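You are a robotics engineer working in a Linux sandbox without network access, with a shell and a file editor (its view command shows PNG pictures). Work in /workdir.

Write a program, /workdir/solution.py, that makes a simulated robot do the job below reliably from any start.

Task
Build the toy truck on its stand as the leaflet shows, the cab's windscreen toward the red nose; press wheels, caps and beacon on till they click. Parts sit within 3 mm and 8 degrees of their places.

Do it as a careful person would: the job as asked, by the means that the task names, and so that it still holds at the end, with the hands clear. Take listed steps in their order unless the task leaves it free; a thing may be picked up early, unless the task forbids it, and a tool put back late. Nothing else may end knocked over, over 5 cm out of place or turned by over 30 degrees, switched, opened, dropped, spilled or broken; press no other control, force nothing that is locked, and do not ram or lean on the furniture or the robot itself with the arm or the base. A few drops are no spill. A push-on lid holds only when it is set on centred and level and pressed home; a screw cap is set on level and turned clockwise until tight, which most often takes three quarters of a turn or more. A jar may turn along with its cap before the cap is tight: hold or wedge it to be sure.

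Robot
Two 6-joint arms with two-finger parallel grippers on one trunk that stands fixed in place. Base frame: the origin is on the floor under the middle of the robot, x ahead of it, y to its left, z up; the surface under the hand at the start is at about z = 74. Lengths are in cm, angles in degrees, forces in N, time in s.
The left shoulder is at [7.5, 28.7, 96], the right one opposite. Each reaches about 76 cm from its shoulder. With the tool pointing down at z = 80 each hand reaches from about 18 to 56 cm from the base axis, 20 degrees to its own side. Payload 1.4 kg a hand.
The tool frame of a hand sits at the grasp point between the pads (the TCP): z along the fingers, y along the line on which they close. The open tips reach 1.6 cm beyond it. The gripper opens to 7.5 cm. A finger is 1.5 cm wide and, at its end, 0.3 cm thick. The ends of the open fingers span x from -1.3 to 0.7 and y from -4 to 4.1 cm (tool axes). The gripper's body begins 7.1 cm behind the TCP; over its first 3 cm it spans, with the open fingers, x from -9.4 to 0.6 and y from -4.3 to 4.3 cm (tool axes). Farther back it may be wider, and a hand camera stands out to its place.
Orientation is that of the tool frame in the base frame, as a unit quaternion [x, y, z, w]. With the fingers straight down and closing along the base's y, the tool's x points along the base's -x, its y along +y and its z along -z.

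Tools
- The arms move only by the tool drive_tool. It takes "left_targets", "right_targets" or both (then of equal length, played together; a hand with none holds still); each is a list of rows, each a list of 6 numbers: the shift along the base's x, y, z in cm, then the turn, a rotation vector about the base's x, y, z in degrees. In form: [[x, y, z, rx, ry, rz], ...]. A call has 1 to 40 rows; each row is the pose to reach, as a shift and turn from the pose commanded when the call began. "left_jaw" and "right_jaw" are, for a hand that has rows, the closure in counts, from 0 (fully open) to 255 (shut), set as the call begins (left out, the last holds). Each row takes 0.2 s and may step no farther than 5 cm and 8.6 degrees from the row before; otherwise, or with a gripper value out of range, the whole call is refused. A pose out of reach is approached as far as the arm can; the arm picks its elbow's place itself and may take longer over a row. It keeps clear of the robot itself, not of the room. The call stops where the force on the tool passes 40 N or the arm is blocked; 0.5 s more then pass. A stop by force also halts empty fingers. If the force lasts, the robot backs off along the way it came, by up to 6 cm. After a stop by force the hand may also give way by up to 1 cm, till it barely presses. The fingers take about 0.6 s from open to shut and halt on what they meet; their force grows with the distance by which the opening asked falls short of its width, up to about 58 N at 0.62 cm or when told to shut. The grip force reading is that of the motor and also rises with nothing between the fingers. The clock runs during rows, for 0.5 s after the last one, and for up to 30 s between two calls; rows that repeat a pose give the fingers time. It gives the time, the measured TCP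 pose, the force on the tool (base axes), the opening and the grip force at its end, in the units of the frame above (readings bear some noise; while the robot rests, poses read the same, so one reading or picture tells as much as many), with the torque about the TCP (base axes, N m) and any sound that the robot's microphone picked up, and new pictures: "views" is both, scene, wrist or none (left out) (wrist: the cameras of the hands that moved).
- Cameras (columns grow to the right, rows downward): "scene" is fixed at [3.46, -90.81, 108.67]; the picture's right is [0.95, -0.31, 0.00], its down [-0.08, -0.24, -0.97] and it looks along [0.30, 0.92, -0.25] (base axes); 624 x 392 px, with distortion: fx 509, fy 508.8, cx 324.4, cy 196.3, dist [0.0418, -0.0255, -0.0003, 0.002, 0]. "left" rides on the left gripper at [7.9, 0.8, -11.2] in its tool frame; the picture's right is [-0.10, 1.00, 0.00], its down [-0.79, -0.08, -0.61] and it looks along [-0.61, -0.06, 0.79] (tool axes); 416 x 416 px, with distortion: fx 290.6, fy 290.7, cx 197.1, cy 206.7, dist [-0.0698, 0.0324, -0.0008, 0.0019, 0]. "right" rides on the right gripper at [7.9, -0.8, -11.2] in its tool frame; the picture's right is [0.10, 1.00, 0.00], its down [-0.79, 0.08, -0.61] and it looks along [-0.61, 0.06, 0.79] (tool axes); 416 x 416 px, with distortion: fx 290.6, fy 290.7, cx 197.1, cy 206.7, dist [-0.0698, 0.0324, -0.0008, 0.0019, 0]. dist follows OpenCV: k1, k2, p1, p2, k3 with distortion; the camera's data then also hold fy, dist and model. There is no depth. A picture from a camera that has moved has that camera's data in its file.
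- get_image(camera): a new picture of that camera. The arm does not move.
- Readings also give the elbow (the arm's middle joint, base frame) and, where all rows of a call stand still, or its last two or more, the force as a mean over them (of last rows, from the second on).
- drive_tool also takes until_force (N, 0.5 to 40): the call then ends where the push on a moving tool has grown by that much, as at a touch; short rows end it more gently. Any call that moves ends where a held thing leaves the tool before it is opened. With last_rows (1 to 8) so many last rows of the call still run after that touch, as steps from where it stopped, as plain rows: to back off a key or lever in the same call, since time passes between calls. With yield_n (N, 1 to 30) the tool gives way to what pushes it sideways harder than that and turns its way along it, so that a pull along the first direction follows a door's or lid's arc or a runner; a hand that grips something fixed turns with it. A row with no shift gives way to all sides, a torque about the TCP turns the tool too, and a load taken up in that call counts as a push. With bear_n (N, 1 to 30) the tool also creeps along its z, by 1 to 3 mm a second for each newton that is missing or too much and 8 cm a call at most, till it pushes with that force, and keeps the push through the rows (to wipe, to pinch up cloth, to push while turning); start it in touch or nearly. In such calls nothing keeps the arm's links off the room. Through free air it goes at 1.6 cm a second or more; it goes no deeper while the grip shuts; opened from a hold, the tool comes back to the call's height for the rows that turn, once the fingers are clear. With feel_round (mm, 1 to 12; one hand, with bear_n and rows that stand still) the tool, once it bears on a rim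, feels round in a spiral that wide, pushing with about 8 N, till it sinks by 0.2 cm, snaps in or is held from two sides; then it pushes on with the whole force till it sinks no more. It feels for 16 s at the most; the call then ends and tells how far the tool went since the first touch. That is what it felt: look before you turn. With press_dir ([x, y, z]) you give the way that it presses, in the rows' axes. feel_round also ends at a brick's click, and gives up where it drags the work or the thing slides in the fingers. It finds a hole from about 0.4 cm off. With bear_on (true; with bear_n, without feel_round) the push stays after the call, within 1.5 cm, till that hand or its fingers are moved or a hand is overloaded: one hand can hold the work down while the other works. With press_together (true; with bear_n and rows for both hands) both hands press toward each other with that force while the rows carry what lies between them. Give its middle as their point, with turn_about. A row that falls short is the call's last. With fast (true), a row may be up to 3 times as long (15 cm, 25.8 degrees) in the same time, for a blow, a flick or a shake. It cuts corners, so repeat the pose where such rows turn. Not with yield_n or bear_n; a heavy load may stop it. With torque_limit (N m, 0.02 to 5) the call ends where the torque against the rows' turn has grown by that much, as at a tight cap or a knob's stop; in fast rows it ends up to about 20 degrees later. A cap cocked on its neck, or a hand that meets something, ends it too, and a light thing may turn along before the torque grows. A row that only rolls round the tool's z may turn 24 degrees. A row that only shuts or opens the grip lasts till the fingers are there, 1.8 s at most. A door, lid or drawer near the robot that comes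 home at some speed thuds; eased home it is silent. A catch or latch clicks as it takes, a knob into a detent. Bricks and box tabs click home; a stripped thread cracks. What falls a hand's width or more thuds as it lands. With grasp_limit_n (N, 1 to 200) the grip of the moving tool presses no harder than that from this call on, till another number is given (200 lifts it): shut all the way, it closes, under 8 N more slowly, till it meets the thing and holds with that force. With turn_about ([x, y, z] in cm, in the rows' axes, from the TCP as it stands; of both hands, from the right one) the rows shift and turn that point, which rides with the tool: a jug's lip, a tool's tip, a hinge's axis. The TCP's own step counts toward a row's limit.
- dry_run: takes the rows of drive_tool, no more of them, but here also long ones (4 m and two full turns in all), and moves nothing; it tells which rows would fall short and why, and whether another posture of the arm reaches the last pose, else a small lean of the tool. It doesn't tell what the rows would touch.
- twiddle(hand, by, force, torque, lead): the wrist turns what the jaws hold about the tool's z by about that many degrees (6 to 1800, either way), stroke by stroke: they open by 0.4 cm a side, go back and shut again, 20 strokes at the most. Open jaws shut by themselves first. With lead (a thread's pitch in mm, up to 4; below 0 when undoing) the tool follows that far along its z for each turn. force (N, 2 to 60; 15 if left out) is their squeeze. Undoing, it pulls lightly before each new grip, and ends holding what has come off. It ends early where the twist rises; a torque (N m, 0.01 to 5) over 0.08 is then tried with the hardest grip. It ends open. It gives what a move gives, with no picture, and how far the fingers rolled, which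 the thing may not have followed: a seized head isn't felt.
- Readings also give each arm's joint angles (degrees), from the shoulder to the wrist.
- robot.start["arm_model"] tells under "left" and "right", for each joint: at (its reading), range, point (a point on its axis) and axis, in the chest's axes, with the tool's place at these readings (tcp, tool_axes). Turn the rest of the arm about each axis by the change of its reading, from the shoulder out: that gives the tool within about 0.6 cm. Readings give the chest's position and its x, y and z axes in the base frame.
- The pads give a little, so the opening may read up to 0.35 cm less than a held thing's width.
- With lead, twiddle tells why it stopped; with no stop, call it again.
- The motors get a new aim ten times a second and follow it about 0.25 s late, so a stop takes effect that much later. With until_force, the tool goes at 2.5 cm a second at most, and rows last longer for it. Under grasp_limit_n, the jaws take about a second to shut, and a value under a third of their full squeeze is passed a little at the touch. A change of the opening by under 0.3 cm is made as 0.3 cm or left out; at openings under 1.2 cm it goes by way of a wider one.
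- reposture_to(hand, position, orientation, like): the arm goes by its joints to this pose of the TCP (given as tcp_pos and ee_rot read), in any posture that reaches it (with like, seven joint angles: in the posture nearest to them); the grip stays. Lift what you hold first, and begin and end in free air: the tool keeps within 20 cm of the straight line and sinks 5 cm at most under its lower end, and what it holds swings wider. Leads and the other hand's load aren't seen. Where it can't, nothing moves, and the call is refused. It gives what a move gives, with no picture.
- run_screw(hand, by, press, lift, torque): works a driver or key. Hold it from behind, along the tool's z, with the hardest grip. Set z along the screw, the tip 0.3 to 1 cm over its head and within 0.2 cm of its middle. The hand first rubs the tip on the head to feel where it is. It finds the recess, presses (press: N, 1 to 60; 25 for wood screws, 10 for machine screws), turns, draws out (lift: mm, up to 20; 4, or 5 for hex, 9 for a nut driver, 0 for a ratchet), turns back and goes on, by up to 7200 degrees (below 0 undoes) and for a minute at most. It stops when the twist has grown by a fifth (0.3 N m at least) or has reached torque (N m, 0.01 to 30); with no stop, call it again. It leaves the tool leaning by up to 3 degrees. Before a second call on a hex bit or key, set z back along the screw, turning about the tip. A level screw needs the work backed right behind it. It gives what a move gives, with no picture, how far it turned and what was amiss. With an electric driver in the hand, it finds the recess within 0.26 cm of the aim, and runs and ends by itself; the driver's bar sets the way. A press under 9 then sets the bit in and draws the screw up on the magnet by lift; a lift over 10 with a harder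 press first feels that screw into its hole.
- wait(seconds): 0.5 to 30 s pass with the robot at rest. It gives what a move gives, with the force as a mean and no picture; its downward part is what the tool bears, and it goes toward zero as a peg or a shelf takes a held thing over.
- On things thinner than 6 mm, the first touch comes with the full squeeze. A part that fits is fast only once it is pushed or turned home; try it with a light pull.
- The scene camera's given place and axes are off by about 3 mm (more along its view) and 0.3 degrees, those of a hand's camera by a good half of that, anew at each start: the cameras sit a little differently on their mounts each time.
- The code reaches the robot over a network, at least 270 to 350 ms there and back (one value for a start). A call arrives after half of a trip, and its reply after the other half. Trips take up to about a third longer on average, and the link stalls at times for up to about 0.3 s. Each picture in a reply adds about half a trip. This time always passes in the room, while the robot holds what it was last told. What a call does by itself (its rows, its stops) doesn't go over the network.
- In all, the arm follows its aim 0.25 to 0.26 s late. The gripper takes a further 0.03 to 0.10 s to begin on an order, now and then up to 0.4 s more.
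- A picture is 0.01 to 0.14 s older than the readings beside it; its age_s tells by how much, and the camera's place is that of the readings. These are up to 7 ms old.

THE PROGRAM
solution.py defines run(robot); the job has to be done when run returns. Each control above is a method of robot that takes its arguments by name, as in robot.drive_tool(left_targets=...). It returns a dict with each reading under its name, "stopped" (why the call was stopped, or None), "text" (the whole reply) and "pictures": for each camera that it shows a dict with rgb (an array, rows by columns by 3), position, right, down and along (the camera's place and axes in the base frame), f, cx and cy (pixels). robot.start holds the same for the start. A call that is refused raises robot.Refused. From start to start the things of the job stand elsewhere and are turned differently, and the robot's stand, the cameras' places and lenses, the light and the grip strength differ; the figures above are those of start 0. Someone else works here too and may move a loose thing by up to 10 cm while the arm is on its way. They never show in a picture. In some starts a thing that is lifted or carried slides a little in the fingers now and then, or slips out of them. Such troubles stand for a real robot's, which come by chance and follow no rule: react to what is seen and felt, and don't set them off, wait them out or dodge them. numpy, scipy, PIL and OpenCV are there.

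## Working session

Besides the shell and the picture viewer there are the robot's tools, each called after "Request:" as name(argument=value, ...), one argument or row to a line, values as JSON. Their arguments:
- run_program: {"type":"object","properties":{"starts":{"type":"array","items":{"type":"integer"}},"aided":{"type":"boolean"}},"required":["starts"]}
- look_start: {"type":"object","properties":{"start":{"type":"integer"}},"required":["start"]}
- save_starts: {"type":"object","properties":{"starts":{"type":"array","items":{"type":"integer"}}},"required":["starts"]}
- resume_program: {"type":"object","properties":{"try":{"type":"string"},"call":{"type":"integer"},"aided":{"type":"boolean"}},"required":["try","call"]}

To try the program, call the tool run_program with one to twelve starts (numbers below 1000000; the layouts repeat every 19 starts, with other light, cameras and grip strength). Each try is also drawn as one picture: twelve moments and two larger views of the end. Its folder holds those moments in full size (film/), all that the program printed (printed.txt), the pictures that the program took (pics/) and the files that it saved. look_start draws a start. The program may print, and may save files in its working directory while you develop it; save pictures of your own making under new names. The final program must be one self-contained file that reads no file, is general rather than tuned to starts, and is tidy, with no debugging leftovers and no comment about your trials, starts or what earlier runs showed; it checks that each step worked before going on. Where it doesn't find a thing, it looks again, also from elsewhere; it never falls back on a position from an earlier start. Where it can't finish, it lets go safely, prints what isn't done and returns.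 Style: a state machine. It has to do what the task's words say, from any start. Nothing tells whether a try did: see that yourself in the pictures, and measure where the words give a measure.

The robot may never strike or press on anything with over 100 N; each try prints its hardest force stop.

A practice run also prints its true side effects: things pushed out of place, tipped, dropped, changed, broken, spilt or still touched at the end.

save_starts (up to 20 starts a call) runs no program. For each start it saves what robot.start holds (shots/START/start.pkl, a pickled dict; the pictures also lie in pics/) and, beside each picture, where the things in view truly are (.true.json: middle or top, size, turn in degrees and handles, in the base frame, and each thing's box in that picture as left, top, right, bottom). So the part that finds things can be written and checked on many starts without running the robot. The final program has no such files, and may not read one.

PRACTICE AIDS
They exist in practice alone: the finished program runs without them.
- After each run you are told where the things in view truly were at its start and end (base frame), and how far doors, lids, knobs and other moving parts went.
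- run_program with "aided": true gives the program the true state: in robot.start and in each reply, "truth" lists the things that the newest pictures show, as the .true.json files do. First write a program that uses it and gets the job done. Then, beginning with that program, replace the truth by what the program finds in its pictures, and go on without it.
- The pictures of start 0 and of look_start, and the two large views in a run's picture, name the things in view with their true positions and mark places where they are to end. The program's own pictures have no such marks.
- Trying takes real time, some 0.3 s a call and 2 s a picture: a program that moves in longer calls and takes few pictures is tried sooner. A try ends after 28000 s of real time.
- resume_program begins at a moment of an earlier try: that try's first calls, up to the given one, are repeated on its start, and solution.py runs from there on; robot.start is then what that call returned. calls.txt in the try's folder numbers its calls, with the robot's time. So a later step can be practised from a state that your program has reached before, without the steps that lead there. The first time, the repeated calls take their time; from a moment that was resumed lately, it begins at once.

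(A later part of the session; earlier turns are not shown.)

```bash
cd /workdir; cat src/g_scene.py
```

```text
# ---------------------------------------------------------------- what lies where

DECK_LEVEL = 76.5
ON_STAND = pose((0, 0, CHASSIS_LEVEL - MAT_LEVEL))
MAT_CELLS = np.array([(x, y, 0) for x in np.arange(-33, 33.1) for y in np.arange(-18.5, 9.6)])
ON_RESTS = pose((0, -14, DECK_LEVEL - MAT_LEVEL))
ACROSS_LEAFLET_ENDS = np.array([[(side * along, up, 0) for along in (21.5, 22.7, 24, 26)]
                                for side in (1, -1) for up in np.linspace(0.3, 3, 6)]) @ turn(EX, 60 * DEG).T


def camera_pose(picture):
    left, _, right = np.linalg.svd(np.array([picture['right'], picture['down'], picture['along']], float).T)
    return pose(picture['position'], left @ right)


def read_pose(reading, hand):
    return pose(reading[hand + '_tcp_pos'], Rotation.from_quat(reading[hand + '_ee_rot']).as_matrix())


class Thing:
    """One part in the room. It is sure once close pictures agree on it, and fitted once it is on the truck."""

    def __init__(self, kind):
        self.kind, self.shape = kind, kind.shape
        self.sightings = self.misses = self.troubles = self.carries = 0
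        self.quality = 0.0
        self.sure = self.fitted = self.ends_known = self.doubted = self.astray = False

    def __repr__(self):
        return self.kind.name

    @property
    def way_known(self):
        """Whether it is known which way round the part lies, as far as that matters."""
        return self.ends_known or self.kind not in HALF_TURNS

    def priority(self):
        """Parts that are astray on the truck are taken first, and then those that were seen best."""
        return self.astray + self.quality + 0.1 * min(self.sightings, 3) - 0.3 * self.troubles


class Scene:
    """Follows the arms and all things through the pictures of the hand cameras.

    The truck is followed by its lead: the chassis, and later the deck that hides it.
    """

    GOOD = 0.4

    def __init__(self, start):
        self.belief = Belief()
        self.things, self.lenses, self.mounts, self.openings = [], {}, {}, {}
        self.hints, self.cover, self.calibrated = [], np.full(len(MAT_CELLS), 0.6), set()
        self.chassis = self.lead = self.stand = self.mat = self.leaflet = self.missing = None
        self.read(start)
        for hand in SIDES:
            picture = start['pictures'][hand]
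            self.lenses[hand] = Lens(picture)
            self.mounts[hand] = inverse(read_pose(start, hand)) @ camera_pose(picture)
            self.belief.put((hand, 'camera'), self.mounts[hand],
                            spread([0.15, 0.15, 0.25], 0.2, self.mounts[hand][:3, :3]), hand)

    def read(self, reading):
        for hand, side in SIDES.items():
            self.belief.read_joints(hand, arm_joints(side, read_pose(reading, hand)))
            self.openings[hand] = reading[hand + '_grip_width']

    def frame(self, key):
        return self.belief.frame(key)

    def holder(self, thing):
        """The hand that holds this thing, or the one that it is fitted to; else None."""
        parent = self.belief.parents[thing]
        return parent if parent is None or parent in SIDES else self.holder(parent)

    def of_kind(self, kind):
        return [thing for thing in self.things if thing.kind is kind]

    def add(self, kind, frame, covariance, parent=None):
        thing = Thing(kind)
        self.things.append(thing)
        self.belief.put(thing, frame, covariance, parent)
        return thing

    def hint(self, kind, point, merit):
        """Notes a place where a part of this kind may be."""
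        near = [hint for hint in self.hints if hint[0] is kind and np.linalg.norm(point - hint[1]) < 2.5]
        if all(merit > hint[2] for hint in near):
            self.hints = [hint for hint in self.hints if not any(hint is other for other in near)]
            self.hints.append((kind, point, merit))

    def take_hint(self, kinds, reach):
        """The likeliest place for a part of one of these kinds, up to this far off the mat, or None."""
        known = [(thing.shape, inverse(self.frame(thing)))
                 for thing in self.things if thing.sightings > 1 and not thing.fitted]
        hints = [hint for hint in self.hints if hint[0] in kinds and self.off_mat(hint[1]) < reach
                 and all(shape.distance(apply(back, [hint[1]]))[0] > 0.5 for shape, back in known)]
        best = max(hints, key=lambda hint: hint[2] - 0.03 * max(self.off_mat(hint[1]), 0), default=None)
        self.hints = [hint for hint in self.hints if hint is not best]
        return best

    def forget(self, thing):
        self.hint(thing.kind, np.r_[self.frame(thing)[:2, 3], MAT_LEVEL + 1], 1.0 + thing.sure)
        self.remove(thing)

    def remove(self, thing):
        for other in self.things:
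            if self.belief.parents[other] is thing:
                self.belief.hand_over(other, None)
        self.things.remove(thing)
        self.belief.drop(thing)

    def blockers(self, hand, without=None, move=np.eye(4)):
        """What may stand between this hand's camera and a thing; move shifts the truck, its stand and the mat."""
        result = [(PLATFORM, np.eye(4))]
        result += [(thing.shape, move @ self.frame(thing) if thing.fitted else self.frame(thing))
                   for thing in self.things if thing is not without]
        for other, side in SIDES.items():
            opening = round(self.openings[other], 1)
            if other != hand:
                result.append((hand_shape(side, opening), self.frame(other)))
            elif without != hand:
                result.append((finger_shape(opening), self.frame(hand)))
        return result

    def observe(self, hand, picture):
        """Takes in a picture: corrects the camera's pose and the poses of the things in it."""
        tool = camera_pose(picture) @ inverse(self.mounts[hand])
        self.belief.read_joints(hand, arm_joints(SIDES[hand], tool))
        view = View(self.lenses[hand], picture, self.frame((hand, 'camera')))
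        view.hand, view.fits = hand, {}
        view.anchored = bool(self.mat) and self.anchor(view)
        for thing in sorted(self.things,
                            key=lambda thing: (not thing.sure, thing is not self.lead, -thing.shape.radius)):
            too_early = thing in (self.mat, self.stand) and hand not in self.calibrated
            if not (too_early or thing is self.mat and view.anchored):
                self.track(view, thing)
                if not view.anchored and thing in view.fits and view.fits[thing].taken:
                    view.anchored = self.anchor(view)
        for thing in [thing for thing in self.things if not thing.fitted and not self.holder(thing)]:
            if thing.misses > (2.5 if thing.sure else min(thing.sightings, 2) - 0.1):
                self.forget(thing)
        if view.anchored:
            self.note_cover(view)
        return view

    def note_cover(self, view):
        """Keeps track of where the mat was last seen bare."""
        points = apply(self.frame(self.mat), MAT_CELLS)
        index = np.flatnonzero(unit(view.camera[:3, 3] - points)[:, 2] > 0.45)
        index = index[view.sees(points[index], self.blockers(view.hand, self.mat))]
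        if len(index):
            covered = sample(view.bare, view.project(points[index])[None])[0] < 0.3
            self.cover[index] += 0.5 * (covered - self.cover[index])

    def anchor(self, view):
        """Places the camera by the mat's grid, unless one line might be taken for the next. Tells whether it did."""
        guess, camera, eye = self.frame(self.mat), (view.hand, 'camera'), view.camera[:3, 3]
        others = self.blockers(view.hand, self.mat)
        lines = Lines(view, GRID, guess, 0, others)
        if len(lines.points) < 8:
            return False
        middle = apply(guess, lines.points.mean(axis=0))
        slide = (np.eye(3) - np.outer(middle - eye, EZ) / (middle - eye)[2]) @ carry(middle - guess[:3, 3])[:3]
        doubt, lever = self.belief.doubt(self.mat, camera), carry(guess[:3, 3] - eye)
        leeway = 1.45 - 2.5 * np.sqrt(np.linalg.eigvalsh(slide @ doubt @ slide.T).max())
        fits = [Fit(GRID, guess, doubt + lever @ spread(0.1, 0.5) @ lever.T, [view], others, (3, 1.5, 0.8, 0.5),
                    guess @ pose(shift))
                for shift in (np.zeros(3), lines.nearest_shift(guess)) if np.abs(shift).max() < leeway]
        fit = max(fits, key=lambda fit: fit.support, default=None)
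        if not fit or fit.support < 4 or Lines(view, GRID, fit.frame, 0, others).contrast() < 2:
            return False
        step, quality = self.grid_step(view, fit.frame)
        if quality < 0.45 and view.hand not in self.calibrated:
            return False
        self.calibrated.add(view.hand)
        if step.any():
            self.belief.loosen_arm(view.hand, 2.0)
            fit = Fit(GRID, guess, doubt + spread(2, 0.5), [view], others, (0.8, 0.5), fit.frame @ pose(step))
        change, floor = twist_between(guess, fit.frame), lever @ spread(0.012, 0.04) @ lever.T
        if change @ np.linalg.solve(doubt + fit.covariance + floor, change) > 40:
            self.belief.loosen_arm(view.hand)
        self.accept(view, self.mat, fit, floor)
        return True

    def grid_step(self, view, grid):
        """By how many squares the truck shows a fit of the grid to be off, and how well the truck then fits."""
        def quality(step):
            move = grid @ pose(step) @ inverse(self.frame(self.mat))
            others = self.blockers(view.hand, self.lead, move)
            fit = Fit(self.lead.shape, move @ self.frame(self.lead), spread(0.08, 1), [view], others, (1.5, 0.9))
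            return fit.quality if fit.expected > 60 else 0

        step, best = np.zeros(3), quality(np.zeros(3))
        if 0 < best < 0.42:
            rated = [(quality(np.array(other)), np.array(other)) for other in product((-2, 0, 2), (-2, 0, 2), (0,))
                     if any(other)]
            rival, other = max(rated, key=lambda item: item[0])
            if rival > max(0.45, best + 0.12):
                step, best = other, rival
        return step, best

    def track(self, view, thing):
        guess = self.frame(thing)
        steepness = unit(view.camera[:3, 3] - guess[:3, 3])[2]
        if not self.in_sight(view, guess, thing.shape) or thing.kind is DECK and thing.fitted and steepness < 0.25:
            return
        if thing not in (self.stand, self.mat):
            self.belief.loosen(thing, spread(0.005, 0.05))
        others = self.blockers(view.hand, thing)
        doubt = self.belief.doubt(thing, (view.hand, 'camera'))
        fit = self.search(view, thing.shape, guess, doubt, others)
        for shift, angle, poor in ((0.25, 1.5, 0.45), (1.0, 3, 0.3)) if thing is self.lead and steepness > 0.35 else ():
            if fit.expected > 60 and (fit.surprise > 20 or fit.quality < poor):
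                wider = self.search(view, thing.shape, guess, doubt + spread(shift, angle), others)
                if wider.quality > max(self.GOOD, fit.quality + 0.08 * (fit.surprise < 20)) - 0.01:
                    fit = wider
                    self.jostle(4 * shift if view.anchored else 1)
                    if not view.anchored:
                        self.belief.loosen_arm(view.hand, 0.4 * shift)
        view.fits[thing] = fit
        fit.taken = max(fit.quality, fit.match - 0.2) > self.GOOD and fit.support > 6 and fit.surprise < 40
        if fit.taken:
            self.accept(view, thing, fit)
        elif fit.expected > 14 and thing.kind in LOOSE_KINDS:
            patch = Patch(view, thing.kind, view.project(apply(guess, thing.kind.anchor)), others)
            thing.misses += 1 if patch.filling(guess) < 0.55 else 0.3

    def jostle(self, share=1.0):
        """Allows for the chassis to have moved within the play of its stand."""
        self.belief.loosen(self.chassis, share ** 2 * spread([0.06, 0.06, 0.01], [0.3, 0.1, 1.2]))

    @staticmethod
    def in_sight(view, frame, shape):
        middle = apply(frame, shape.middle)
        depth = (middle - view.camera[:3, 3]) @ view.camera[:3, 2]
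        if shape.radius > 20:
            return True
        if not 3 < depth < 30 + 8 * shape.radius:
            return False
        pixel, reach = view.project(middle), view.lens.f * shape.radius / depth
        return (pixel > -reach).all() and (pixel < np.array(view.lens.size) + reach).all()

    @staticmethod
    def search(view, shape, guess, doubt, others):
        """Fits a shape, searching as widely as the doubt about it asks."""
        distance = np.linalg.norm(apply(guess, shape.middle) - view.camera[:3, 3])
        across = view.camera[:3, :2]
        blur = np.sqrt(np.trace(across.T @ doubt[:3, :3] @ across) / 2) * view.lens.f / distance
        doubt = doubt + spread(0.01, 0.05)
        starts = [guess]
        if blur > 1.5:
            edges = Edges(view, shape, guess, 0, others)
            if len(edges.points):
                shifts = edges.best_shifts(min(3 * blur + 2, 60), 3 if blur > 5 else 1)
                eye = view.camera[:3, 3]
                middle = edges.pixels.mean(axis=0)
                starts = [about(eye, swing(view.rays(middle), view.rays(middle + shift))) @ guess for shift in shifts]
        widths = (6, 4, 2.5, 1.5, 0.9) if blur > 5 else (3, 1.5, 0.9)
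        fits = [Fit(shape, guess, doubt, [view], others, widths, start) for start in starts]
        return max(fits, key=lambda fit: fit.support)

    def accept(self, view, key, fit, floor=None):
        """Puts a fit into the filter, trusting it no further than a floor, or than shapes and lenses allow."""
        if floor is None:
            offset = fit.frame[:3, 3] - view.camera[:3, 3]
            distance = np.linalg.norm(offset)
            depth = 0.04 if key in SIDES else 5.0 if self.holder(key) else 0.006 * distance ** 2 / key.shape.radius
            floor = spread([0.0008 * distance, 0.0008 * distance, max(depth, 0.003 * distance)], 0.15,
                           swing(EZ, unit(offset)))
            floor += spread(0.15, 0.3) * (key is self.mat or key is self.leaflet)
        damping = np.linalg.inv(np.eye(6) + fit.information @ floor)
        alone = key is self.leaflet or fit.quality < 0.5 and view.hand in self.calibrated
        self.belief.absorb(key, (view.hand, 'camera'), view.camera, fit.frame, damping @ fit.information,
                           damping @ fit.pull, alone)
        view.camera = self.frame((view.hand, 'camera'))
        if key not in SIDES:
            key.sightings, key.misses, key.quality = key.sightings + 1, 0, fit.quality

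    def check_fingers(self, view):
        """Learns how the camera sits on its hand from where it shows the fingertips."""
        shape = finger_shape(round(self.openings[view.hand], 2))
        doubt = self.belief.doubt(view.hand, (view.hand, 'camera'))
        fit = Fit(shape, self.frame(view.hand), doubt, [view], widths=(6, 3, 1.5, 0.9))
        if fit.quality > 0.5:
            self.accept(view, view.hand, fit)
< truncated lines 288-425 >
... / view.lens.f) ** 2
                if distance > 42 or self.off_mat(point) > reach or not kind.sizes[0] < size < kind.sizes[1]:
                    continue
                fits = self.identify(view, kind, pixel, others)[:1]
                if keen:
                    fits += self.identify(view, kind, pixel, others, loose=True)[:1]
                fit = next((fit for fit in fits if self.convincing(view, kind, fit, others)
                            and not self.intrudes(kind.shape, fit.frame, self.things)), None)
                if fit:
                    thing = self.add(kind, fit.guess, fit.own)
                    self.adopt(view, thing, fit)
                    for other in [other for other in self.things
                                  if not other.sure and other.shape.radius < kind.shape.radius]:
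                        if self.intrudes(other.shape, self.frame(other), [thing]):
                            self.forget(other)
                    others = self.blockers(view.hand)
                elif fits and fits[0].merit > 0.8 and not keen:
                    self.hint(kind, fits[0].frame[:3, 3], fits[0].merit)

    def over_truck(self, point):
        return (np.abs(apply(inverse(self.frame(self.chassis)), point) - 5 * EZ) < [11, 6.5, 5]).all()

    def ridden_up(self):
        """The middle of the edge of the chassis, in its frame, that has ridden up on the stand; else None."""
        edges = np.array([(0, 3.9, 0), (0, -3.9, 0), (9.3, 0, 0), (-9.3, 0, 0)])
        rises = apply(inverse(ON_STAND) @ self.belief.values[self.chassis], edges)[:, 2]
        return edges[rises.argmax()] if rises.max() > 0.22 else None

    def find_on_truck(self, view, kind):
        """Looks for a part that lies on the truck or on its rims. Tells whether it was found."""
        others = self.blockers(view.hand)
        fits = list((self.outlines_on_truck if kind.colour == 'bright' else self.colours_on_truck)(view, kind, others))
        if fits:
            best = max(fits, key=lambda fit: fit.merit)
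            thing = self.add(kind, best.guess, best.own)
            thing.astray = True
            self.adopt(view, thing, best)
        return bool(fits)

    def colours_on_truck(self, view, kind, others):
        """Good fits of a part to the patches of its colour in front of the truck."""
        lead = self.frame(self.lead)
        unlike = [other.shape for other in (MAT, STAND, CHASSIS, *LOOSE_KINDS) if other is not kind]
        masks = [item for item in others if item[0] not in unlike]
        for pixel, area in self.blobs(view, kind.colour, masks):
            point = view.on_level(pixel, lead[2, 3] + 1)
            size = area * (np.linalg.norm(point - view.camera[:3, 3]) / view.lens.f) ** 2
            if self.over_truck(point) and size > kind.sizes[0]:
                for fit in self.identify(view, kind, pixel, masks, loose=True,
                                         levels=[lead[2, 3] + 0.1, lead[2, 3] + 0.8]):
                    fitted = [thing for thing in self.things if thing.fitted]
                    if self.convincing(view, kind, fit, masks) and not self.intrudes(kind.shape, fit.frame, fitted):
                        yield fit

    def outlines_on_truck(self, view, kind, others):
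        """Good fits of a pale part to the outlines on the truck that nothing known accounts for."""
        lead, rated = self.frame(self.lead), []
        grid = np.array(list(product(np.arange(-2.2, 2.3, 0.12), np.arange(-2.6, 2.7, 0.12),
                                     (0, 0.5)[:1 + (kind is BATTERY)])))
        slopes, own = view.strange_slopes(others), spread([0.3, 0.3, 0.1 + 0.1 * (kind is BATTERY)], [8, 8, 12])
        for along, (rest, height, yaws) in product((-6.6, -2.2, 2.2, 6.6), kind.rests):
            middle = np.array([along, 0, height])
            places = apply(lead, grid + middle)
            gaps = np.min([shape.distance(apply(inverse(frame), places)) for shape, frame in others], axis=0)
            places = places[(gaps > 0.8 * kind.shape.half.min()) & view.sees(places, others)]
            for yaw in yaws:
                frame = lead @ pose(middle, turn(EZ, yaw) @ rest)
                edges = Edges(view, kind.shape, frame, 0)
                if len(places) and len(edges.points) > 20:
                    shares = edges.outlined(slopes, view.project(places) - view.project(frame[:3, 3]))
                    rated.append((shares.max(), pose(places[shares.argmax()], frame[:3, :3])))
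        for share, guess in sorted(rated, key=lambda item: -item[0])[:6]:
            fit = Fit(kind.shape, guess, own, [view], others, (2.5, 1.5, 0.9))
            pixel = view.project(fit.frame[:3, 3])
            shading = Patch(view, kind, pixel, []).shading(fit.frame) if kind in SLEEVES else 0.6
            fit.guess, fit.own, fit.merit = guess, own, share + fit.quality + fit.match + shading - 0.6
            if fit.support > 10 and fit.merit > 1.68:
                yield fit

    @staticmethod
    def convincing(view, kind, fit, others):
        shown = view.sees(apply(fit.frame, kind.shape.cloud),
                          [item for item in others if item[0] is not MAT.shape]).mean()
        edges = max(fit.quality, fit.match - 0.25) + 2 * fit.bonus if kind in SLEEVES else fit.quality
        return (edges > (0.35 if kind in (CAP, BEACON) else 0.5)
                and fit.overlap > 0.6 and fit.support > 6 and fit.surprise < 25
                and shown > (0.6 if kind is DECK or fit.merit > 1.45 and fit.support > 20 else 0.8))

    def adopt(self, view, thing, fit):
        """Begins a thing's estimate anew from a fit."""
        self.belief.put(thing, fit.guess, fit.own)
        thing.sure = thing.ends_known = False
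        fit.taken, view.fits[thing] = True, fit
        self.accept(view, thing, fit)

    def alike(self, kind, frame, other):
        """Whether two poses agree, but for how far the first has sunk into what the part lies on."""
        level = MAT_LEVEL if self.off_mat(frame[:3, 3]) < 0 else TABLE_LEVEL
        sunk = level + min(height for _, height, _ in kind.rests) - frame[2, 3]
        return kind.apart(frame, other) < 0.35 + 1.2 * np.clip(sunk, 0, 0.5)

    def review(self, view, thing):
        """Weighs the tracked pose of a loose part against fresh fits. Tells whether it stood."""
        kind, tracked = thing.kind, view.fits.get(thing)
        others, pixel = self.blockers(view.hand, thing), view.project(apply(self.frame(thing), kind.anchor))
        fits = self.identify(view, kind, pixel, others) + self.identify(view, kind, pixel, others, loose=True, tries=2)
        on_truck = thing.astray and self.over_truck(self.frame(thing)[:3, 3])
        if on_truck and kind.colour != 'bright' and not (tracked and tracked.taken):
            fits += self.colours_on_truck(view, kind, others)
        fresh = max(fits, key=lambda fit: fit.merit, default=None)
        if tracked and tracked.taken and (not fresh or self.alike(kind, fresh.frame, tracked.frame)
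                                          or Patch(view, kind, pixel, others).rate(tracked) > fresh.merit - 0.07):
            return True
        if fresh and self.convincing(view, kind, fresh, others):
            self.adopt(view, thing, fresh)
        return False

    def relocate(self, view, thing, doubt, earlier=None):
        """Seeks a thing that may have moved by about this much (base axes), and moves it if it is clearly elsewhere.

        A held thing has moved only downward, and if the new pose suits this view far better than an earlier one.
        """
        guess, others, tracked = self.frame(thing), self.blockers(view.hand, thing), view.fits.get(thing)
        twists = np.random.default_rng(0).multivariate_normal(np.zeros(6), doubt, 16) * (np.arange(16) > 0)[:, None]
        wide = doubt + self.belief.doubt(thing, (view.hand, 'camera'))
        fits = [Fit(thing.shape, guess, wide, [view], others, (6, 3, 1.5, 0.9), twisted(guess, twist))
                for twist in twists]
        fit = max(fits, key=lambda fit: fit.support * (fit.match + fit.quality) * np.exp(-0.01 * fit.surprise))
        before = tracked.quality + tracked.match if tracked and tracked.surprise < 12 else 0.7
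        fit.taken = fit.quality + fit.match > max(before + 0.22, 1.1) and fit.support > 6 and fit.surprise < 25
        if fit.taken and earlier:
            earlier.camera = view.camera
            trials = [Fit(thing.shape, frame, spread(0.01, 0.1), [shown], others, (1.2,))
                      for shown in (view, earlier) for frame in (fit.frame, guess)]
            slide = fit.frame[:3, 3] - guess[:3, 3]
            fit.taken = (np.dot([1, -1, -1, 1], [trial.quality + trial.match for trial in trials]) > 0.5
                         and slide[2] < 0.25 and fit.match > tracked.match + 0.2 * np.linalg.norm(slide))
        if fit.taken:
            axes = np.kron(np.eye(2), self.frame(self.belief.parents[thing])[:3, :3])
            self.belief.loosen(thing, axes.T @ doubt @ axes)
            self.accept(view, thing, fit)
            view.fits[thing] = fit
        return fit.taken

    def settle(self, thing):
        """A part that is nearly in one of its resting poses is in that pose."""
        frame, kind = self.frame(thing), thing.kind
        if kind is DECK:
            return
        for rest, height, _ in kind.rests:
            up = unit(frame[2, :3] * ([1, 1, 0] if abs(rest[2, 2]) < 0.5 else EZ) + 1e-9) if kind.spun else rest[2]
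            level = height + (MAT_LEVEL if self.off_mat(frame[:3, 3]) < 0 else TABLE_LEVEL)
            settled = pose((*frame[:2, 3], level), swing(frame[:3, :3] @ up, EZ) @ frame[:3, :3])
            change = twist_between(frame, settled)
            doubt = self.belief.doubt(thing, None) + spread(0.06, 7 / kind.shape.radius)
            if change @ np.linalg.solve(doubt, change) < 12:
                sureness = np.diag([0, 0, 0.03 ** -2, (0.7 * DEG) ** -2, (0.7 * DEG) ** -2, 0])
                self.belief.absorb(thing, None, np.eye(4), settled, sureness, np.zeros(6), alone=True)
                return

    def filling(self, view, thing, frame):
        """How much of a part at this pose shows its colours; None if too little of it would be in sight."""
        points = apply(frame, thing.shape.cloud[::3])
        shown = view.sees(points, self.blockers(view.hand, thing))
        if shown.mean() < 0.25 or np.linalg.norm(frame[:3, 3] - view.camera[:3, 3]) > 26:
            return None
        pixels = view.project(points[shown])[None]
        return np.max([sample(view.share(colour), pixels)[0] for colour in thing.kind.colours], axis=0).mean()

    def shows_post(self, view, top, without):
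        """Whether the view shows the bare end of a post at this point; None if it cannot tell."""
        points = top - np.array([0.15, 0.3, 0.45])[:, None] * EZ
        others = [item for item in self.blockers(view.hand, without) if item[0] is not CHASSIS.shape]
        if not view.sees(points, others).all() or np.linalg.norm(top - view.camera[:3, 3]) > 26:
            return None
        shifts = np.array(list(product((-2, 0, 2), repeat=2)))
        return bool(sample(view.share('wood'), view.project(points) + shifts[:, None]).mean(axis=1).max() > 0.6)

    def hole_reversed(self, view, thing):
        """Whether the view shows a round part's hole at the other end than believed; None if it cannot tell."""
        frame = self.frame(thing)
        facing = unit(view.camera[:3, 3] - frame[:3, 3]) @ frame[:3, 2]
        middles = np.r_[[(0, 0)], circle(0.1, count=6), circle(0.2, count=10)]
        spots = middles[:, None] + np.r_[circle(0.08, count=10), circle(0.42, count=10)]
        points = apply(frame, np.dstack([spots, np.full(spots.shape[:2], np.sign(facing) * thing.shape.half[2])]))
        if abs(facing) < 0.4 or not view.sees(points[0], self.blockers(view.hand, thing)).all():
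            return None
        light = sample(view.smooth, view.project(points)).max(axis=2)
        darkest = (light[:, :10].mean(axis=1) / (np.percentile(light[:, 10:], 25, axis=1) + 1e-6)).min()
        if darkest < (0.6 if self.holder(thing) else 0.88):
            return bool(facing > 0)
        closed = not self.holder(thing) and darkest > (0.93 if abs(facing) > 0.55 else 0.97)
        return bool(facing < 0) if closed else None

    def windows_reversed(self, view, thing):
        """Whether the view shows the cab's windows toward the other end than believed; None if it cannot tell."""
        others, votes = self.blockers(view.hand, thing), 0
        for sense, frame in ((1, self.frame(thing)), (-1, self.frame(thing) @ HALF_TURNS[CAB])):
            points, normals = apply(frame, WINDOWS[:, :3]), WINDOWS[:, 3:] @ frame[:3, :3].T
            shown = ((unit(view.camera[:3, 3] - points) * normals).sum(axis=1) > 0.2) & view.sees(points, others)
            votes += sense * (2 * sample(view.share('orange'), view.project(points)[None])[0] - 1) @ shown
        return bool(votes > 0) if abs(votes) > 2 else None

    def axle_reversed(self, view, thing):
        """Whether the view shows a motor's axle on the other face than believed; a side view tells by the outline."""
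        frame = self.frame(thing)
        facing = unit(view.camera[:3, 3] - apply(frame, (AXLE_X, 0, 0))) @ frame[:3, 2]
        points = apply(frame, [(along, 0, 0.95 * np.sign(facing)) for along in (AXLE_X, 0.9, 0.4)])
        if abs(facing) < 0.33:
            return False
        hub, *face = sample(view.share('yellow'), view.project(points)[None])[0]
        if min(face) < 0.5 or 0.3 < hub < 0.7 or not view.sees(points, self.blockers(view.hand, thing)).all():
            return None
        return bool((hub > 0.5) == (facing > 0))

    def check_ends(self, view, thing):
        """Turns a part's estimate round if the view shows it the other way round. Tells whether it did."""
        if thing.kind not in HALF_TURNS:
            return False
        wrong = {CAB: self.windows_reversed, MOTOR: self.axle_reversed}.get(thing.kind, self.hole_reversed)(view, thing)
        thing.ends_known = thing.ends_known or wrong is not None
        if wrong:
            self.belief.values[thing] = self.belief.values[thing] @ HALF_TURNS[thing.kind]
        return bool(wrong)

    def grasp(self, hand, thing, axis):
        """The fingers have shut on a part: that centres it and turns this axis of it across them."""
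        self.belief.hand_over(thing, hand)
        held = self.belief.values[thing]
        axis = unit(held[1, :3] * [1, 1, 0]) if thing.kind.spun and abs(axis[2]) < 0.5 else axis
        held = pose(held[:3, 3] * [1, 0, 1], swing(held[:3, :3] @ axis, EY) @ held[:3, :3])
        self.belief.values[thing] = held
        self.belief.loosen(thing, spread([0.06, 1, 0.03], [20, 1.5, 20]))
        sureness = np.diag([0, 0.02 ** -2, 0, (0.5 * DEG) ** -2, 0, (0.5 * DEG) ** -2])
        self.belief.absorb(thing, hand, np.eye(4), held, sureness, np.zeros(6), alone=True)
```

```bash
cd /workdir; cat src/k_job.py
```

```text
# ---------------------------------------------------------------- the job

class Job:
    """A state machine: each state is a method that gives the next one, and a setback leads to recover."""

    SURVEY = [(13, -15), (15, 3), (31, 6), (29, -14), (44, -13), (44, 5)]
    SEARCH = [(0, 0), (0, -9), (-7, 3), (7, 3), (-7, -3), (7, -3)]
    PECKS = [(0, 0), (0, 0), (0, -1), (0, 1), (1, 0), (-1, 0)]
    PATIENCE = 12

    def __init__(self, robot):
        self.scene = Scene(robot.start)
        self.hands = {name: Hand(robot, self.scene, name) for name in SIDES}
        self.hand = self.hands['right']
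        self.steps, self.tour, self.mishap = [], [], False
        self.failures = self.sweeps = self.clicks = self.follows = self.nudges = 0
        self.seats = self.seat = self.thing = self.move = self.spin = self.tilt = self.first_sight = None
        for hand in self.hands.values():
            hand.take(robot.start)
            self.scene.check_fingers(hand.view)

    def run(self, state):
        while state:
            try:
                state = state()
            except Exception as setback:  # a computation that fails is met like a step that fails
                print('Setback: %s.' % setback)
                self.failures += 1
                state = self.recover if self.failures < self.PATIENCE + 3 else self.finish

    # ------------------------------------------------------------ helpers

    def use(self, name):
        """Makes one hand the working one and parks the other."""
        for hand in self.hands.values():
            if hand.name != name:
                self.hand = hand
                hand.park()
        self.hand = self.hands[name]
        return self.hand

    def nearer(self, point):
        """The hand to look at a point with: the working one, unless the point is far on the other side."""
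        side = self.hand.side * (1 if self.hand.side * point[1] > -8 else -1)
        return self.use('left' if side > 0 else 'right')

    def wanted(self):
        """The kinds of which not all parts are known."""
        return [kind for kind in LOOSE_KINDS if sum(thing.sure for thing in self.scene.of_kind(kind)) < kind.count]

    def reach(self):
        """How far off the mat parts are looked for."""
        return 9 + 6 * self.sweeps

    def glance(self, point, distance, steepness, azimuth=None, kinds=None, keen=False):
        view = self.hand.look_at(point, distance, steepness * DEG, None if azimuth is None else azimuth * DEG)
        if view:
            self.scene.check_fingers(view)
            if not self.scene.leaflet:
                self.scene.find_leaflet(view)
            self.scene.discover(view, self.wanted() if kinds is None else kinds, self.reach(), keen)
        return view

    def bearing(self, point):
        """The direction, in degrees, from the working arm's shoulder to a point."""
        return np.arctan2(point[1] - self.hand.side * SHOULDER[1], point[0] - SHOULDER[0]) / DEG

    def loose(self):
        return [thing for thing in self.scene.of_kind(self.seats[0].kind) if not thing.fitted]

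    def aim(self, frame):
        """The tool's pose at which the held part has this pose; a round one may spin to suit the planned grasp."""
        grip = self.hand.grip
        if self.thing.kind.spun:
            planned = inverse(self.move.grasp)
            grip = pose(grip[:3, 3], swing(planned[:3, 2], grip[:3, 2]) @ planned[:3, :3])
        return frame @ inverse(grip)

    def before(self, short, offset=0.0):
        """The tool's pose with the held part this far short of its seat."""
        return self.aim(shifted(self.seat.pose(short, self.move.lean) @ self.spin @ self.tilt, offset))

    def ease(self):
        """Where the arm would not reach the seat, lets the part tilt a little about its leading end."""
        seat, self.tilt = self.seat, np.eye(4)
        home = seat.pose(seat.short, self.move.lean) @ self.spin
        back = home[:3, :3].T @ twist_between(self.before(seat.short), self.move.target @ self.move.grasp)[3:]
        end = home[:3, :3].T @ seat.inward * self.thing.shape.half
        for angle in np.arange(1.5, 4.6, 1.5) * DEG:
            tools = np.array([self.before(short) for short in (seat.stroke + 0.3, min(seat.stages))])
            if joint_room(self.hand.joints_for(tools)).min() > -1 * DEG:
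                return
            self.tilt = about(end, turn(unit(back), min(angle, np.linalg.norm(back))))

    def slipped_out(self):
        return self.hand.opening < self.move.width - 0.45

    def watch_load(self):
        """Follows the held part in the last picture, in case it has slid in the fingers."""
        hand = self.hand
        if self.slipped_out():
            raise Setback('the %s slipped out of the fingers' % self.thing)
        fit = hand.view.fits.get(self.thing)
        if fit and fit.expected > 8 and (fit.quality + fit.match < 1.3 or fit.surprise > 12):
            lever = carry(fit.frame[:3, 3] - apply(hand.tool, EZ))
            slide = lever @ spread([0.1, 0.01, 0.4], [1, 10, 1], axes_from(hand.tool[:3, 1], -EZ)) @ lever.T
            if self.scene.relocate(hand.view, self.thing, slide, self.first_sight):
                self.first_sight = hand.view

    def watch_base(self):
        """Makes sure in the last picture that the thing which is to take the part is still in its own seat.

        A picture that does not show the truck itself where it is believed to be cannot tell.
        """
        base, view = self.seat.base, self.hand.view
        fit, truck = view.fits.get(base.thing), view.fits.get(self.scene.lead)
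        if truck and truck.expected > 40 and truck.quality < 0.2:
            return
        if base.kind in (MOTOR, CAB) and fit and fit.expected > 20 and fit.quality < 0.35:
            moved = self.scene.relocate(view, base.thing, spread(0.3, 12))
            if not base.holds(self.scene.frame(base.thing)) or not moved and fit.quality < 0.2:
                base.done = False
                raise Setback('the %s may have left its place' % base.thing)

    def allow_slip(self):
        self.scene.belief.loosen(self.thing, spread([0.02, 0.002, 0.02], [0.1, 0.7, 0.1]))

    def let_go(self, parent, doubt, frame=None):
        """Opens the fingers and lifts the hand; the part is expected to stay, or to settle in the given pose."""
        hand, belief = self.hand, self.scene.belief
        belief.hand_over(self.thing, parent)
        if frame is not None:
            belief.put(self.thing, inverse(self.scene.frame(parent)) @ frame, np.zeros((6, 6)), parent)
        belief.loosen(self.thing, doubt)
        hand.load = None
        hand.jaws(min(self.move.width + 0.6, OPEN))
        self.lift_off(self.thing)

    def lift_off(self, thing):
        """Lifts the empty hand till it is well above a part, and looks."""
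        top = apply(self.scene.frame(thing), thing.shape.corners)[:, 2].max()
        self.hand.rise(max(3.5, top + 2.2 - apply(self.hand.tool, FINGERTIPS)[2]), look=True)

    def vacate(self, seat):
        """Takes a seat to be empty again, and so the seats on its part, but for those whose parts have clicked on."""
        for other in sum(self.steps, []):
            if other.base is seat and other.thing and not other.clicked:
                self.vacate(other)
        self.scene.belief.hand_over(seat.thing, None)
        if seat.kind is DECK:
            self.scene.lead = self.scene.chassis
        if seat.kind is CAP:
            self.scene.forget(seat.thing)
        seat.thing.fitted = seat.thing.sure = seat.done = False
        seat.thing.astray, seat.thing = True, None

    def verdict(self, seat):
        """Whether the last picture shows a part in its seat; None if it cannot tell. A cap shows by hiding its post."""
        scene, view, thing = self.scene, self.hand.view, seat.thing
        if seat.kind is CAP:
            bare = scene.shows_post(view, apply(seat.pose(), (0, 0, 0.1)), thing)
            return None if bare is None else not bare
        if thing in view.fits and not seat.kind.spun:
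            scene.relocate(view, thing, spread(0.3, 10))
        fit, share = view.fits.get(thing), scene.filling(view, thing, seat.pose())
        if share is not None and share < 0.1 or seat.kind is CAB and scene.check_ends(view, thing):
            return False
        if fit and fit.support > 6 and fit.quality + fit.match > 0.85:
            return seat.holds(scene.frame(thing))
        if seat.kind is WHEEL and fit and fit.expected > 14 and fit.quality + fit.match < 0.5 and (share or 0) < 0.6:
            return False
        if seat.kind.spun:
            return True if share is not None and share > (0.25 if seat.kind is SPACER else 0.6) else None
        return False if fit and fit.expected > 20 and fit.quality + fit.match < 0.6 else None

    def sits(self, seat):
        """Looks, from more than one side if need be, whether a part is in its seat; None if no picture tells."""
        against = 0
        for azimuth in (None, 50, -50, 0):
            if azimuth is not None or seat.thing is not self.thing:
                point = self.scene.frame(seat.thing)[:3, 3]
                self.nearer(point)
                self.scene.belief.loosen(seat.thing, spread(0.05, 1.5))
                if not self.glance(point, 17, 60, self.bearing(point) + (azimuth or 0), []):
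                    continue
            verdict = self.verdict(seat)
            if verdict:
                return True
            against += verdict is not None
            if against > 1:
                break
        return False if against else None

    def dropped_in(self, seat):
        """Whether a round part that has gone missing has ended in this seat after all."""
        seat.thing = self.scene.add(seat.kind, seat.frame, spread(0.1, 3), seat.base.thing)
        seat.thing.fitted, seat.clicked, seat.presses = True, False, 0
        found = False
        try:
            found = self.sits(seat)
        finally:
            if not found:
                self.scene.remove(seat.thing)
                seat.thing = None
        return found

    # ------------------------------------------------------------ finding things

    def find_chassis(self):
        for name, point in (('right', (45, -3)), ('left', (50, 3)), ('right', (38, -10)), ('left', (40, 8))):
            view = self.use(name).look_at(np.r_[point, CHASSIS_LEVEL], 36, 68 * DEG, 0)
            if view and self.scene.find_chassis(view):
                self.steps = leaflet_steps(self.scene)
                self.tour = list(self.first_tour())
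                return self.survey
        return self.finish

    def first_tour(self):
        """Each hand looks at the chassis from several sides, which calibrates it, then over its half of the table."""
        for name in ('right', 'left'):
            side = SIDES[name]
            for distance, steepness, azimuth in ((28, 68, -20), (22, 50, -60), (22, 45, 10), (20, 70, -90)):
                yield name, ON_STAND[:3, 3], distance, steepness, side * azimuth, []
            yield name, ON_RESTS[:3, 3], 26, 75, 0
            for along, across in self.SURVEY:
                yield name, (-side * along, across, 0), 27, 72, 0

    def survey(self):
        """Makes the first tour, and then looks again for the leaflet's ends and for parts that were half hidden."""
        scene = self.scene
        while self.tour:
            name, point, *sight = self.tour.pop(0)
            self.use(name)
            self.glance(apply(scene.frame(scene.mat), point), *sight)
        for azimuth, (name, side) in product((0, 40), SIDES.items()):
            if not scene.leaflet:
                self.use(name)
                self.glance(apply(scene.frame(scene.mat), (-19 * side, 10, 0)), 27, 60, side * azimuth)
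        while self.follows < 10:
            self.follows += 1
            lacking = [kind for kind in LOOSE_KINDS if len(scene.of_kind(kind)) < kind.count]
            hint = scene.take_hint(lacking, self.reach())
            if hint:
                self.nearer(hint[1])
                self.glance(hint[1], 24, 70, self.bearing(hint[1]))
        return self.choose

    def choose(self):
        """Takes up the first step of the leaflet that is not done."""
        if self.tour:
            return self.survey
        self.seats = next(filter(None, ([seat for seat in step if not seat.done] for step in self.steps)), None)
        if self.failures >= self.PATIENCE:
            return self.finish
        if self.nudges < 5 and self.scene.ridden_up() is not None:
            return self.nudge
        if not self.seats:
            return self.inspect
        for seat in self.seats:
            if seat.thing:
                self.seat, self.thing = seat, None
                return self.check
        kind = self.seats[0].kind
        self.scene.missing = kind if len(self.scene.of_kind(kind)) < kind.count else None
        if self.mishap and self.scene.missing:
            return self.look_over
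        if not self.loose():
            return self.search
        self.thing = max(self.loose(), key=Thing.priority)
        return self.study

    def look_over(self):
        """Looks whether a missing part has fallen on the truck, where it would be in the way."""
        scene, self.mishap = self.scene, False
        for along, azimuth in ((-4, 30), (4, -30), (-4, -30), (4, 30)):
            point = apply(scene.frame(scene.lead), along * EX)
            self.nearer(point)
            view = self.glance(point, 18, 70, self.bearing(point) + azimuth)
            if view and scene.find_on_truck(view, self.seats[0].kind):
                break
        return self.choose

    def search(self):
        """Looks for a missing part: first where there was a sign of one, then all over the table."""
        scene, kind = self.scene, self.seats[0].kind
        hint = scene.take_hint([kind], self.reach())
        if not hint and kind.spun and not self.sweeps and any(self.dropped_in(seat) for seat in self.seats):
            return self.choose
        if hint:
            views = [(hint[1], 24, 0), (hint[1], 19, 60), (hint[1], 19, -60)]
        else:
            offset = np.array(self.SEARCH[self.sweeps % len(self.SEARCH)])
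            spots = [(*(offset + (-side * along, across)), 0) for side in (self.hand.side, -self.hand.side)
                     for along, across in [(0, -12), (5, 8)] + self.SURVEY]
            views = [(apply(scene.frame(scene.mat), spot), 24, (50, -50, 0)[self.sweeps % 3]) for spot in spots]
            self.sweeps, self.failures, self.mishap = self.sweeps + 1, self.failures + 2, True
        for point, distance, azimuth in views:
            self.nearer(point)
            self.glance(point, distance, 70, self.bearing(point) + azimuth, [kind], keen=bool(hint))
            if self.loose():
                break
        return self.choose

    def study(self):
        """Looks closely at the part till two pictures agree on it and it is clear which way round it lies.

        Of a part that has given trouble, and so may have been moved, both pictures must be new.
        """
        scene, thing = self.scene, self.thing
        self.nearer(scene.frame(thing)[:3, 3])
        agreed = 0
        for azimuth in (-40, 40, -90, 90, 0):
            frame = scene.frame(thing)
            bearing, steepness = self.bearing(frame[:3, 3]) + azimuth, 62
            if thing.kind in HOLLOW and not thing.ends_known and abs(frame[2, 2]) < 0.6 and azimuth:
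                along = np.arctan2(frame[1, 2], frame[0, 2]) / DEG
                bearing, steepness = bearing + (along - bearing + 90) % 180 - 90, 45
            view = self.glance(frame[:3, 3], 19, steepness, bearing)
            if thing not in scene.things:
                return self.choose
            if view and scene.review(view, thing):
                agreed += 1
                if not thing.way_known:
                    scene.check_ends(view, thing)
                if thing.way_known and agreed > bool(thing.troubles) or agreed > 2:
                    thing.sure = True
                    scene.settle(thing)
                    return self.plan
            if thing.misses > 1:
                break
        scene.forget(thing)
        raise Setback('the %s is not to be seen clearly' % thing)

    def plan(self):
        self.move = Planner(self.scene, self.thing, self.seats, self.failures).plan()
        if not self.move:
            self.thing.troubles += 1
            if self.thing.troubles > 1:
                self.scene.forget(self.thing)
            raise Setback('no way to take the %s' % self.thing)
        self.seat = self.move.seat
        if self.seat:
            self.spin = inverse(self.seat.pose(self.seat.short, self.move.lean)) @ self.move.target
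        return self.pick

    # ------------------------------------------------------------ carrying

    def pick(self):
        scene, thing, move = self.scene, self.thing, self.move
        scene.belief.values[thing] = scene.belief.values[thing] @ inverse(scene.frame(thing)) @ move.source
        hand = self.use(move.hand)
        up = upward(move.source @ move.grasp)
        hand.hover(shifted(scene.frame(thing) @ move.grasp, 3.5 * up), look=True, opening=move.opening)
        if thing not in scene.things:
            return self.choose
        thing.doubted = thing.misses > 0 and not thing.doubted
        if thing.doubted:
            return self.study
        hand.take_slack(-up)
        hand.approach(shifted(scene.frame(thing) @ move.grasp, 1.3 * up), -up, 2.0, look=True)
        if thing not in scene.things:
            raise Setback('the %s is gone' % thing)
        hand.approach(scene.frame(thing) @ move.grasp, -up, 1.3)
        hand.shut(thing.kind.grip)
        if not -0.45 < hand.opening - move.width < 0.2:
            hand.jaws(move.opening)
            thing.troubles += 1
            scene.belief.loosen(thing, spread(0.5, 15))
            raise Setback('the fingers missed the %s' % thing)
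        scene.grasp(hand.name, thing, move.grasp[:3, 1])
        hand.load, thing.astray = thing, False
        thing.carries += 1
        self.failures += thing.carries > 4
        self.first_sight = hand.look()
        hand.rise(look=True)
        self.watch_load()
        return self.bring if move.seat else self.put_down

    def put_down(self):
        """Sets the part down on the mat, to take it again in a better way."""
        hand, target = self.hand, self.move.target
        self.allow_slip()
        hand.hover(self.aim(shifted(target, 2 * EZ)), look=True)
        self.watch_load()
        hand.take_slack(-EZ)
        hand.advance(self.aim(target), 0.5)
        self.let_go(None, spread(0.2, 10))
        return self.study if self.thing in self.scene.things and not self.move.seat else self.choose

    def bring(self):
        """Carries the part to a point above the mouth of its seat."""
        hand, seat = self.hand, self.seat
        self.tilt = np.eye(4)
        self.allow_slip()
        hand.hover(shifted(self.before(seat.stroke + 1.0), seat.lift * EZ), look=True)
        self.watch_load()
        self.watch_base()
        if self.scene.check_ends(hand.view, self.thing):
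            half_turn = HALF_TURNS[seat.kind]
            self.move.source, self.move.grasp = self.move.source @ half_turn, half_turn @ self.move.grasp
            raise Setback('the %s is the wrong way round' % self.thing)
        hand.take_slack(seat.inward)
        return self.insert

    def line_up(self, offset):
        """Brings the part up to the mouth, again and again, till the pictures show it in line."""
        hand, seat, shape = self.hand, self.seat, self.thing.shape
        unplaced = held_up = 0
        for attempt in range(12):
            self.ease()
            learn = max(0.8 / (1 + attempt / 2), 0.35)
            hand.approach(self.before(seat.stroke + 0.3, offset), seat.inward, sway=0.2, learn=learn, look=True)
            self.watch_load()
            self.watch_base()
            error = twist_between(hand.tool, self.before(seat.stroke + 0.3, offset))
            leading = -shape.half[2:, None] * EZ if self.thing.kind.spun else shape.corners
            points = apply(self.scene.frame(self.thing), leading)
            misses = np.cross(error[:3] + np.cross(error[3:], points - hand.tool[:3, 3]), seat.inward)
            placed = hand.view.anchored or hand.sees(self.scene.lead)
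            if placed and np.linalg.norm(misses, axis=1).max() < 0.04 + 0.004 * shape.radius + 0.012 * min(attempt, 7):
                return
            unplaced += not placed
            held_up = held_up + 1 if error[:3] @ seat.inward > 0.25 else 0
            if unplaced > 1 or held_up > 2:
                break
        raise Setback('the %s does not line up with its place' % self.thing)

    def slides_in(self, offset):
        """Pushes the part in by stages, so lightly that it stops at what it meets. Tells whether it went in."""
        hand, seat, scene = self.hand, self.seat, self.scene
        planned = seat.pose(0, self.move.lean)[:3, 3]
        for stage, limit in seat.stages.items():
            self.allow_touch()
            hand.advance(self.before(stage, offset), look=True)
            place, home = scene.frame(self.thing)[:3, 3], seat.pose(0, self.move.lean)[:3, 3]
            left = max((planned - place) @ seat.inward, (home - place) @ seat.inward)
            aside = np.linalg.norm(np.cross(place - home, seat.inward))
            if left > limit or aside > 0.4 or self.slipped_out():
                return False
        return True

    def allow_touch(self):
        """Allows for the light things of the truck to give way to a touch."""
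        self.scene.jostle(0.5)
        if self.seat.kind is WHEEL:
            self.scene.belief.loosen(self.seat.base.thing, spread([0.03, 0.07, 0.02], [2.5, 0.2, 0.7]))

    def insert(self):
        """Lines the part up and slides it in; where it is held up, it backs off and tries a little aside."""
        hand, seat = self.hand, self.seat
        self.clicks = hand.clicks
        for peck in self.PECKS:
            offset = self.scene.frame(seat.base.thing)[:3, :2] @ peck * 0.08
            self.line_up(offset)
            if self.slides_in(offset):
                if seat.kind in (CAP, BEACON):
                    self.push_home(self.before(0.1, offset), hand.grip[:3, 3])
                    if hand.clicks == self.clicks and self.failures < 2:
                        raise Setback('the %s did not click' % self.thing)
                return self.release
            hand.advance(self.before(seat.stroke + 0.6, offset), 0.5)
            self.allow_touch()
            self.allow_slip()
        raise Setback('the %s does not go in' % self.thing)

    def release(self):
        seat, thing = self.seat, self.thing
        seat.thing, thing.fitted = thing, True
        seat.clicked, seat.presses = self.hand.clicks > self.clicks, 0
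        self.allow_touch()
        short = seat.short if seat.push_fit and not seat.clicked else 0
        self.let_go(seat.base.thing, spread(0.04, 1) if seat.clicked else spread(0.1, 3), seat.pose(short) @ self.spin)
        return self.check

    def check(self):
        """Makes sure by sight that the part sits in its seat; a push fit has to have clicked, or be seen to be home."""
        seat = self.seat
        sits, unheard = self.sits(seat), seat.push_fit and not seat.clicked
        home = sits and seat.left(self.scene.frame(seat.thing)) < 0.1
        if sits is False or unheard and not home and seat.presses > (3 if sits else 1):
            if seat.clicked and seat.base.base and self.sits(seat.base) is False:
                seat = seat.base
            self.vacate(seat)
            raise Setback('the %s does not sit in its place' % seat.kind)
        self.thing = seat.thing
        self.watch_base()
        if unheard and (seat.presses < 2 or not home):
            return self.squeeze if seat.kind is WHEEL else self.press
        if seat.kind is DECK:
            self.scene.lead = seat.thing
        if seat.kind is CAB:
            self.scene.belief.put(seat.thing, seat.frame, spread([0.06, 0.06, 0.02], [0.3, 0.3, 1.5]), seat.base.thing)
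        seat.done, self.failures, self.sweeps, self.mishap = True, 0, 0, False
        return self.choose

    # ------------------------------------------------------------ pressing home

    def come_down(self, poses, opening, base, without=()):
        """Brings a hand to just above the best of these poses on a base, and gives that pose as it is last seen."""
        scene = self.scene
        name, tool = best_pose(scene, poses, opening, without, self.hand.name, min(0.08 * self.failures, 0.3))
        local, up = inverse(scene.frame(base)) @ tool, upward(tool) if opening else EZ
        hand = self.use(name)
        hand.hover(shifted(tool, 3 * up), look=True, opening=opening)
        if base is not scene.stand:
            self.watch_base()
        hand.take_slack(-up)
        hand.approach(shifted(scene.frame(base) @ local, 1.2 * up), -up, 1.8, look=True)
        return scene.frame(base) @ local

    def squeeze(self):
        """Presses a wheel onto its axle between the fingers, so that nothing pushes on the truck."""
        seat = self.seat
        tool = self.come_down(squeezing_poses(seat), 5.2, seat.base.thing, [seat.thing, seat.base.thing])
        hand = self.hand
        hand.approach(tool, -upward(tool), 1.2)
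        self.clicks = hand.clicks
        hand.shut()
        missing = hand.opening < 3.5
        hand.jaws(5.0)
        if missing:
            self.vacate(seat)
            raise Setback('the wheel is not on its axle')
        return self.pressed()

    def press(self):
        """Presses a cap or the beacon down with the shut fingertips."""
        tool = self.come_down(pressing_poses(self.seat), 0, self.seat.base.thing, [self.seat.thing])
        hand = self.hand
        hand.approach(shifted(tool, 0.4 * EZ), -EZ, 0.8)
        self.clicks = hand.clicks
        hand.advance(tool)
        self.push_home(shifted(tool, -0.1 * EZ), FINGERTIPS)
        return self.pressed()

    def push_home(self, tool, point):
        """Pushes down at a point of the hand, and then harder, till there is a click."""
        for force in (18, 28):
            if self.hand.clicks == self.clicks:
                self.hand.push(tool, point, -force * EZ)

    def pressed(self):
        seat, clicked = self.seat, self.hand.clicks > self.clicks
        seat.clicked, seat.presses = clicked, seat.presses + 1
        self.allow_touch()
        if clicked:
            self.scene.belief.put(seat.thing, seat.frame, spread(0.04, 1), seat.base.thing)
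        self.lift_off(seat.thing)
        if not clicked:
            raise Setback('the %s did not click' % self.thing)
        return self.check

    # ------------------------------------------------------------ setbacks and the end

    def recover(self):
        """Backs off, and gets the hand empty: a held part goes back to where it was taken."""
        hand, scene = self.hand, self.scene
        if scene.lead and np.linalg.norm(hand.tool[:2, 3] - scene.frame(scene.lead)[:2, 3]) < 16:
            self.mishap = True
        if hand.load and self.slipped_out():
            scene.forget(hand.load)
            hand.load = None
        if hand.tool[2, 3] < CRUISE + 4:
            hand.rise(2.8)
        if not hand.load:
            return self.choose if self.steps else self.find_chassis
        self.thing.troubles += 1
        self.move.target = shifted(self.move.source, 0.1 * EZ)
        return self.put_down

    def nudge(self):
        """Pushes the truck, where it has ridden up on a block of its stand, back till it drops between the blocks."""
        scene, edge, self.nudges = self.scene, self.scene.ridden_up(), self.nudges + 1
        tool = self.come_down(nudging_poses(scene, edge), 0, scene.stand)
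        hand, inward = self.hand, -scene.frame(scene.stand)[:3, :3] @ unit(edge)
        hand.approach(tool, -EZ, 1.2)
        hand.take_slack(inward)
        hand.advance(shifted(tool, 1.2 * inward), 0.2)
        hand.push(shifted(tool, 1.2 * inward), FINGERTIPS, (1.5 + 0.5 * self.nudges) * inward)
        hand.advance(tool, 0.5)
        scene.belief.loosen(scene.chassis, spread([0.25, 0.25, 0.15], [2, 1, 2]))
        hand.rise(look=True)
        middle = scene.frame(scene.stand)[:3, 3]
        for azimuth in (-40, 40):
            self.glance(middle, 22, 55, self.bearing(middle) + azimuth, [])
        return self.choose

    def inspect(self):
        """Looks once more at the parts that merely rest in their places, which later work may have shifted."""
        self.thing = None
        for seat in sum(self.steps, []):
            if seat.kind in (BATTERY, CAB) and self.sits(seat) is False:
                self.vacate(seat)
                raise Setback('the %s has left its place' % seat.kind)
        return self.finish

    def finish(self):
        """Takes the hands away, and tells what is not done."""
        for step in self.steps:
            if not all(seat.done for seat in step):
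                print('Not done: %d of %d, %s.' % (sum(not seat.done for seat in step), len(step), step[0].kind))
        if not self.steps:
            print('Not done: the chassis was not found.')
        for hand in sorted(self.hands.values(), key=lambda hand: hand is not self.hand):
            with suppress(Exception):
                if hand.load:
                    hand.set_down()
            for _ in range(3):
                with suppress(Exception):
                    hand.park()
                    break
                with suppress(Exception):
                    hand.rise()
        return None
```

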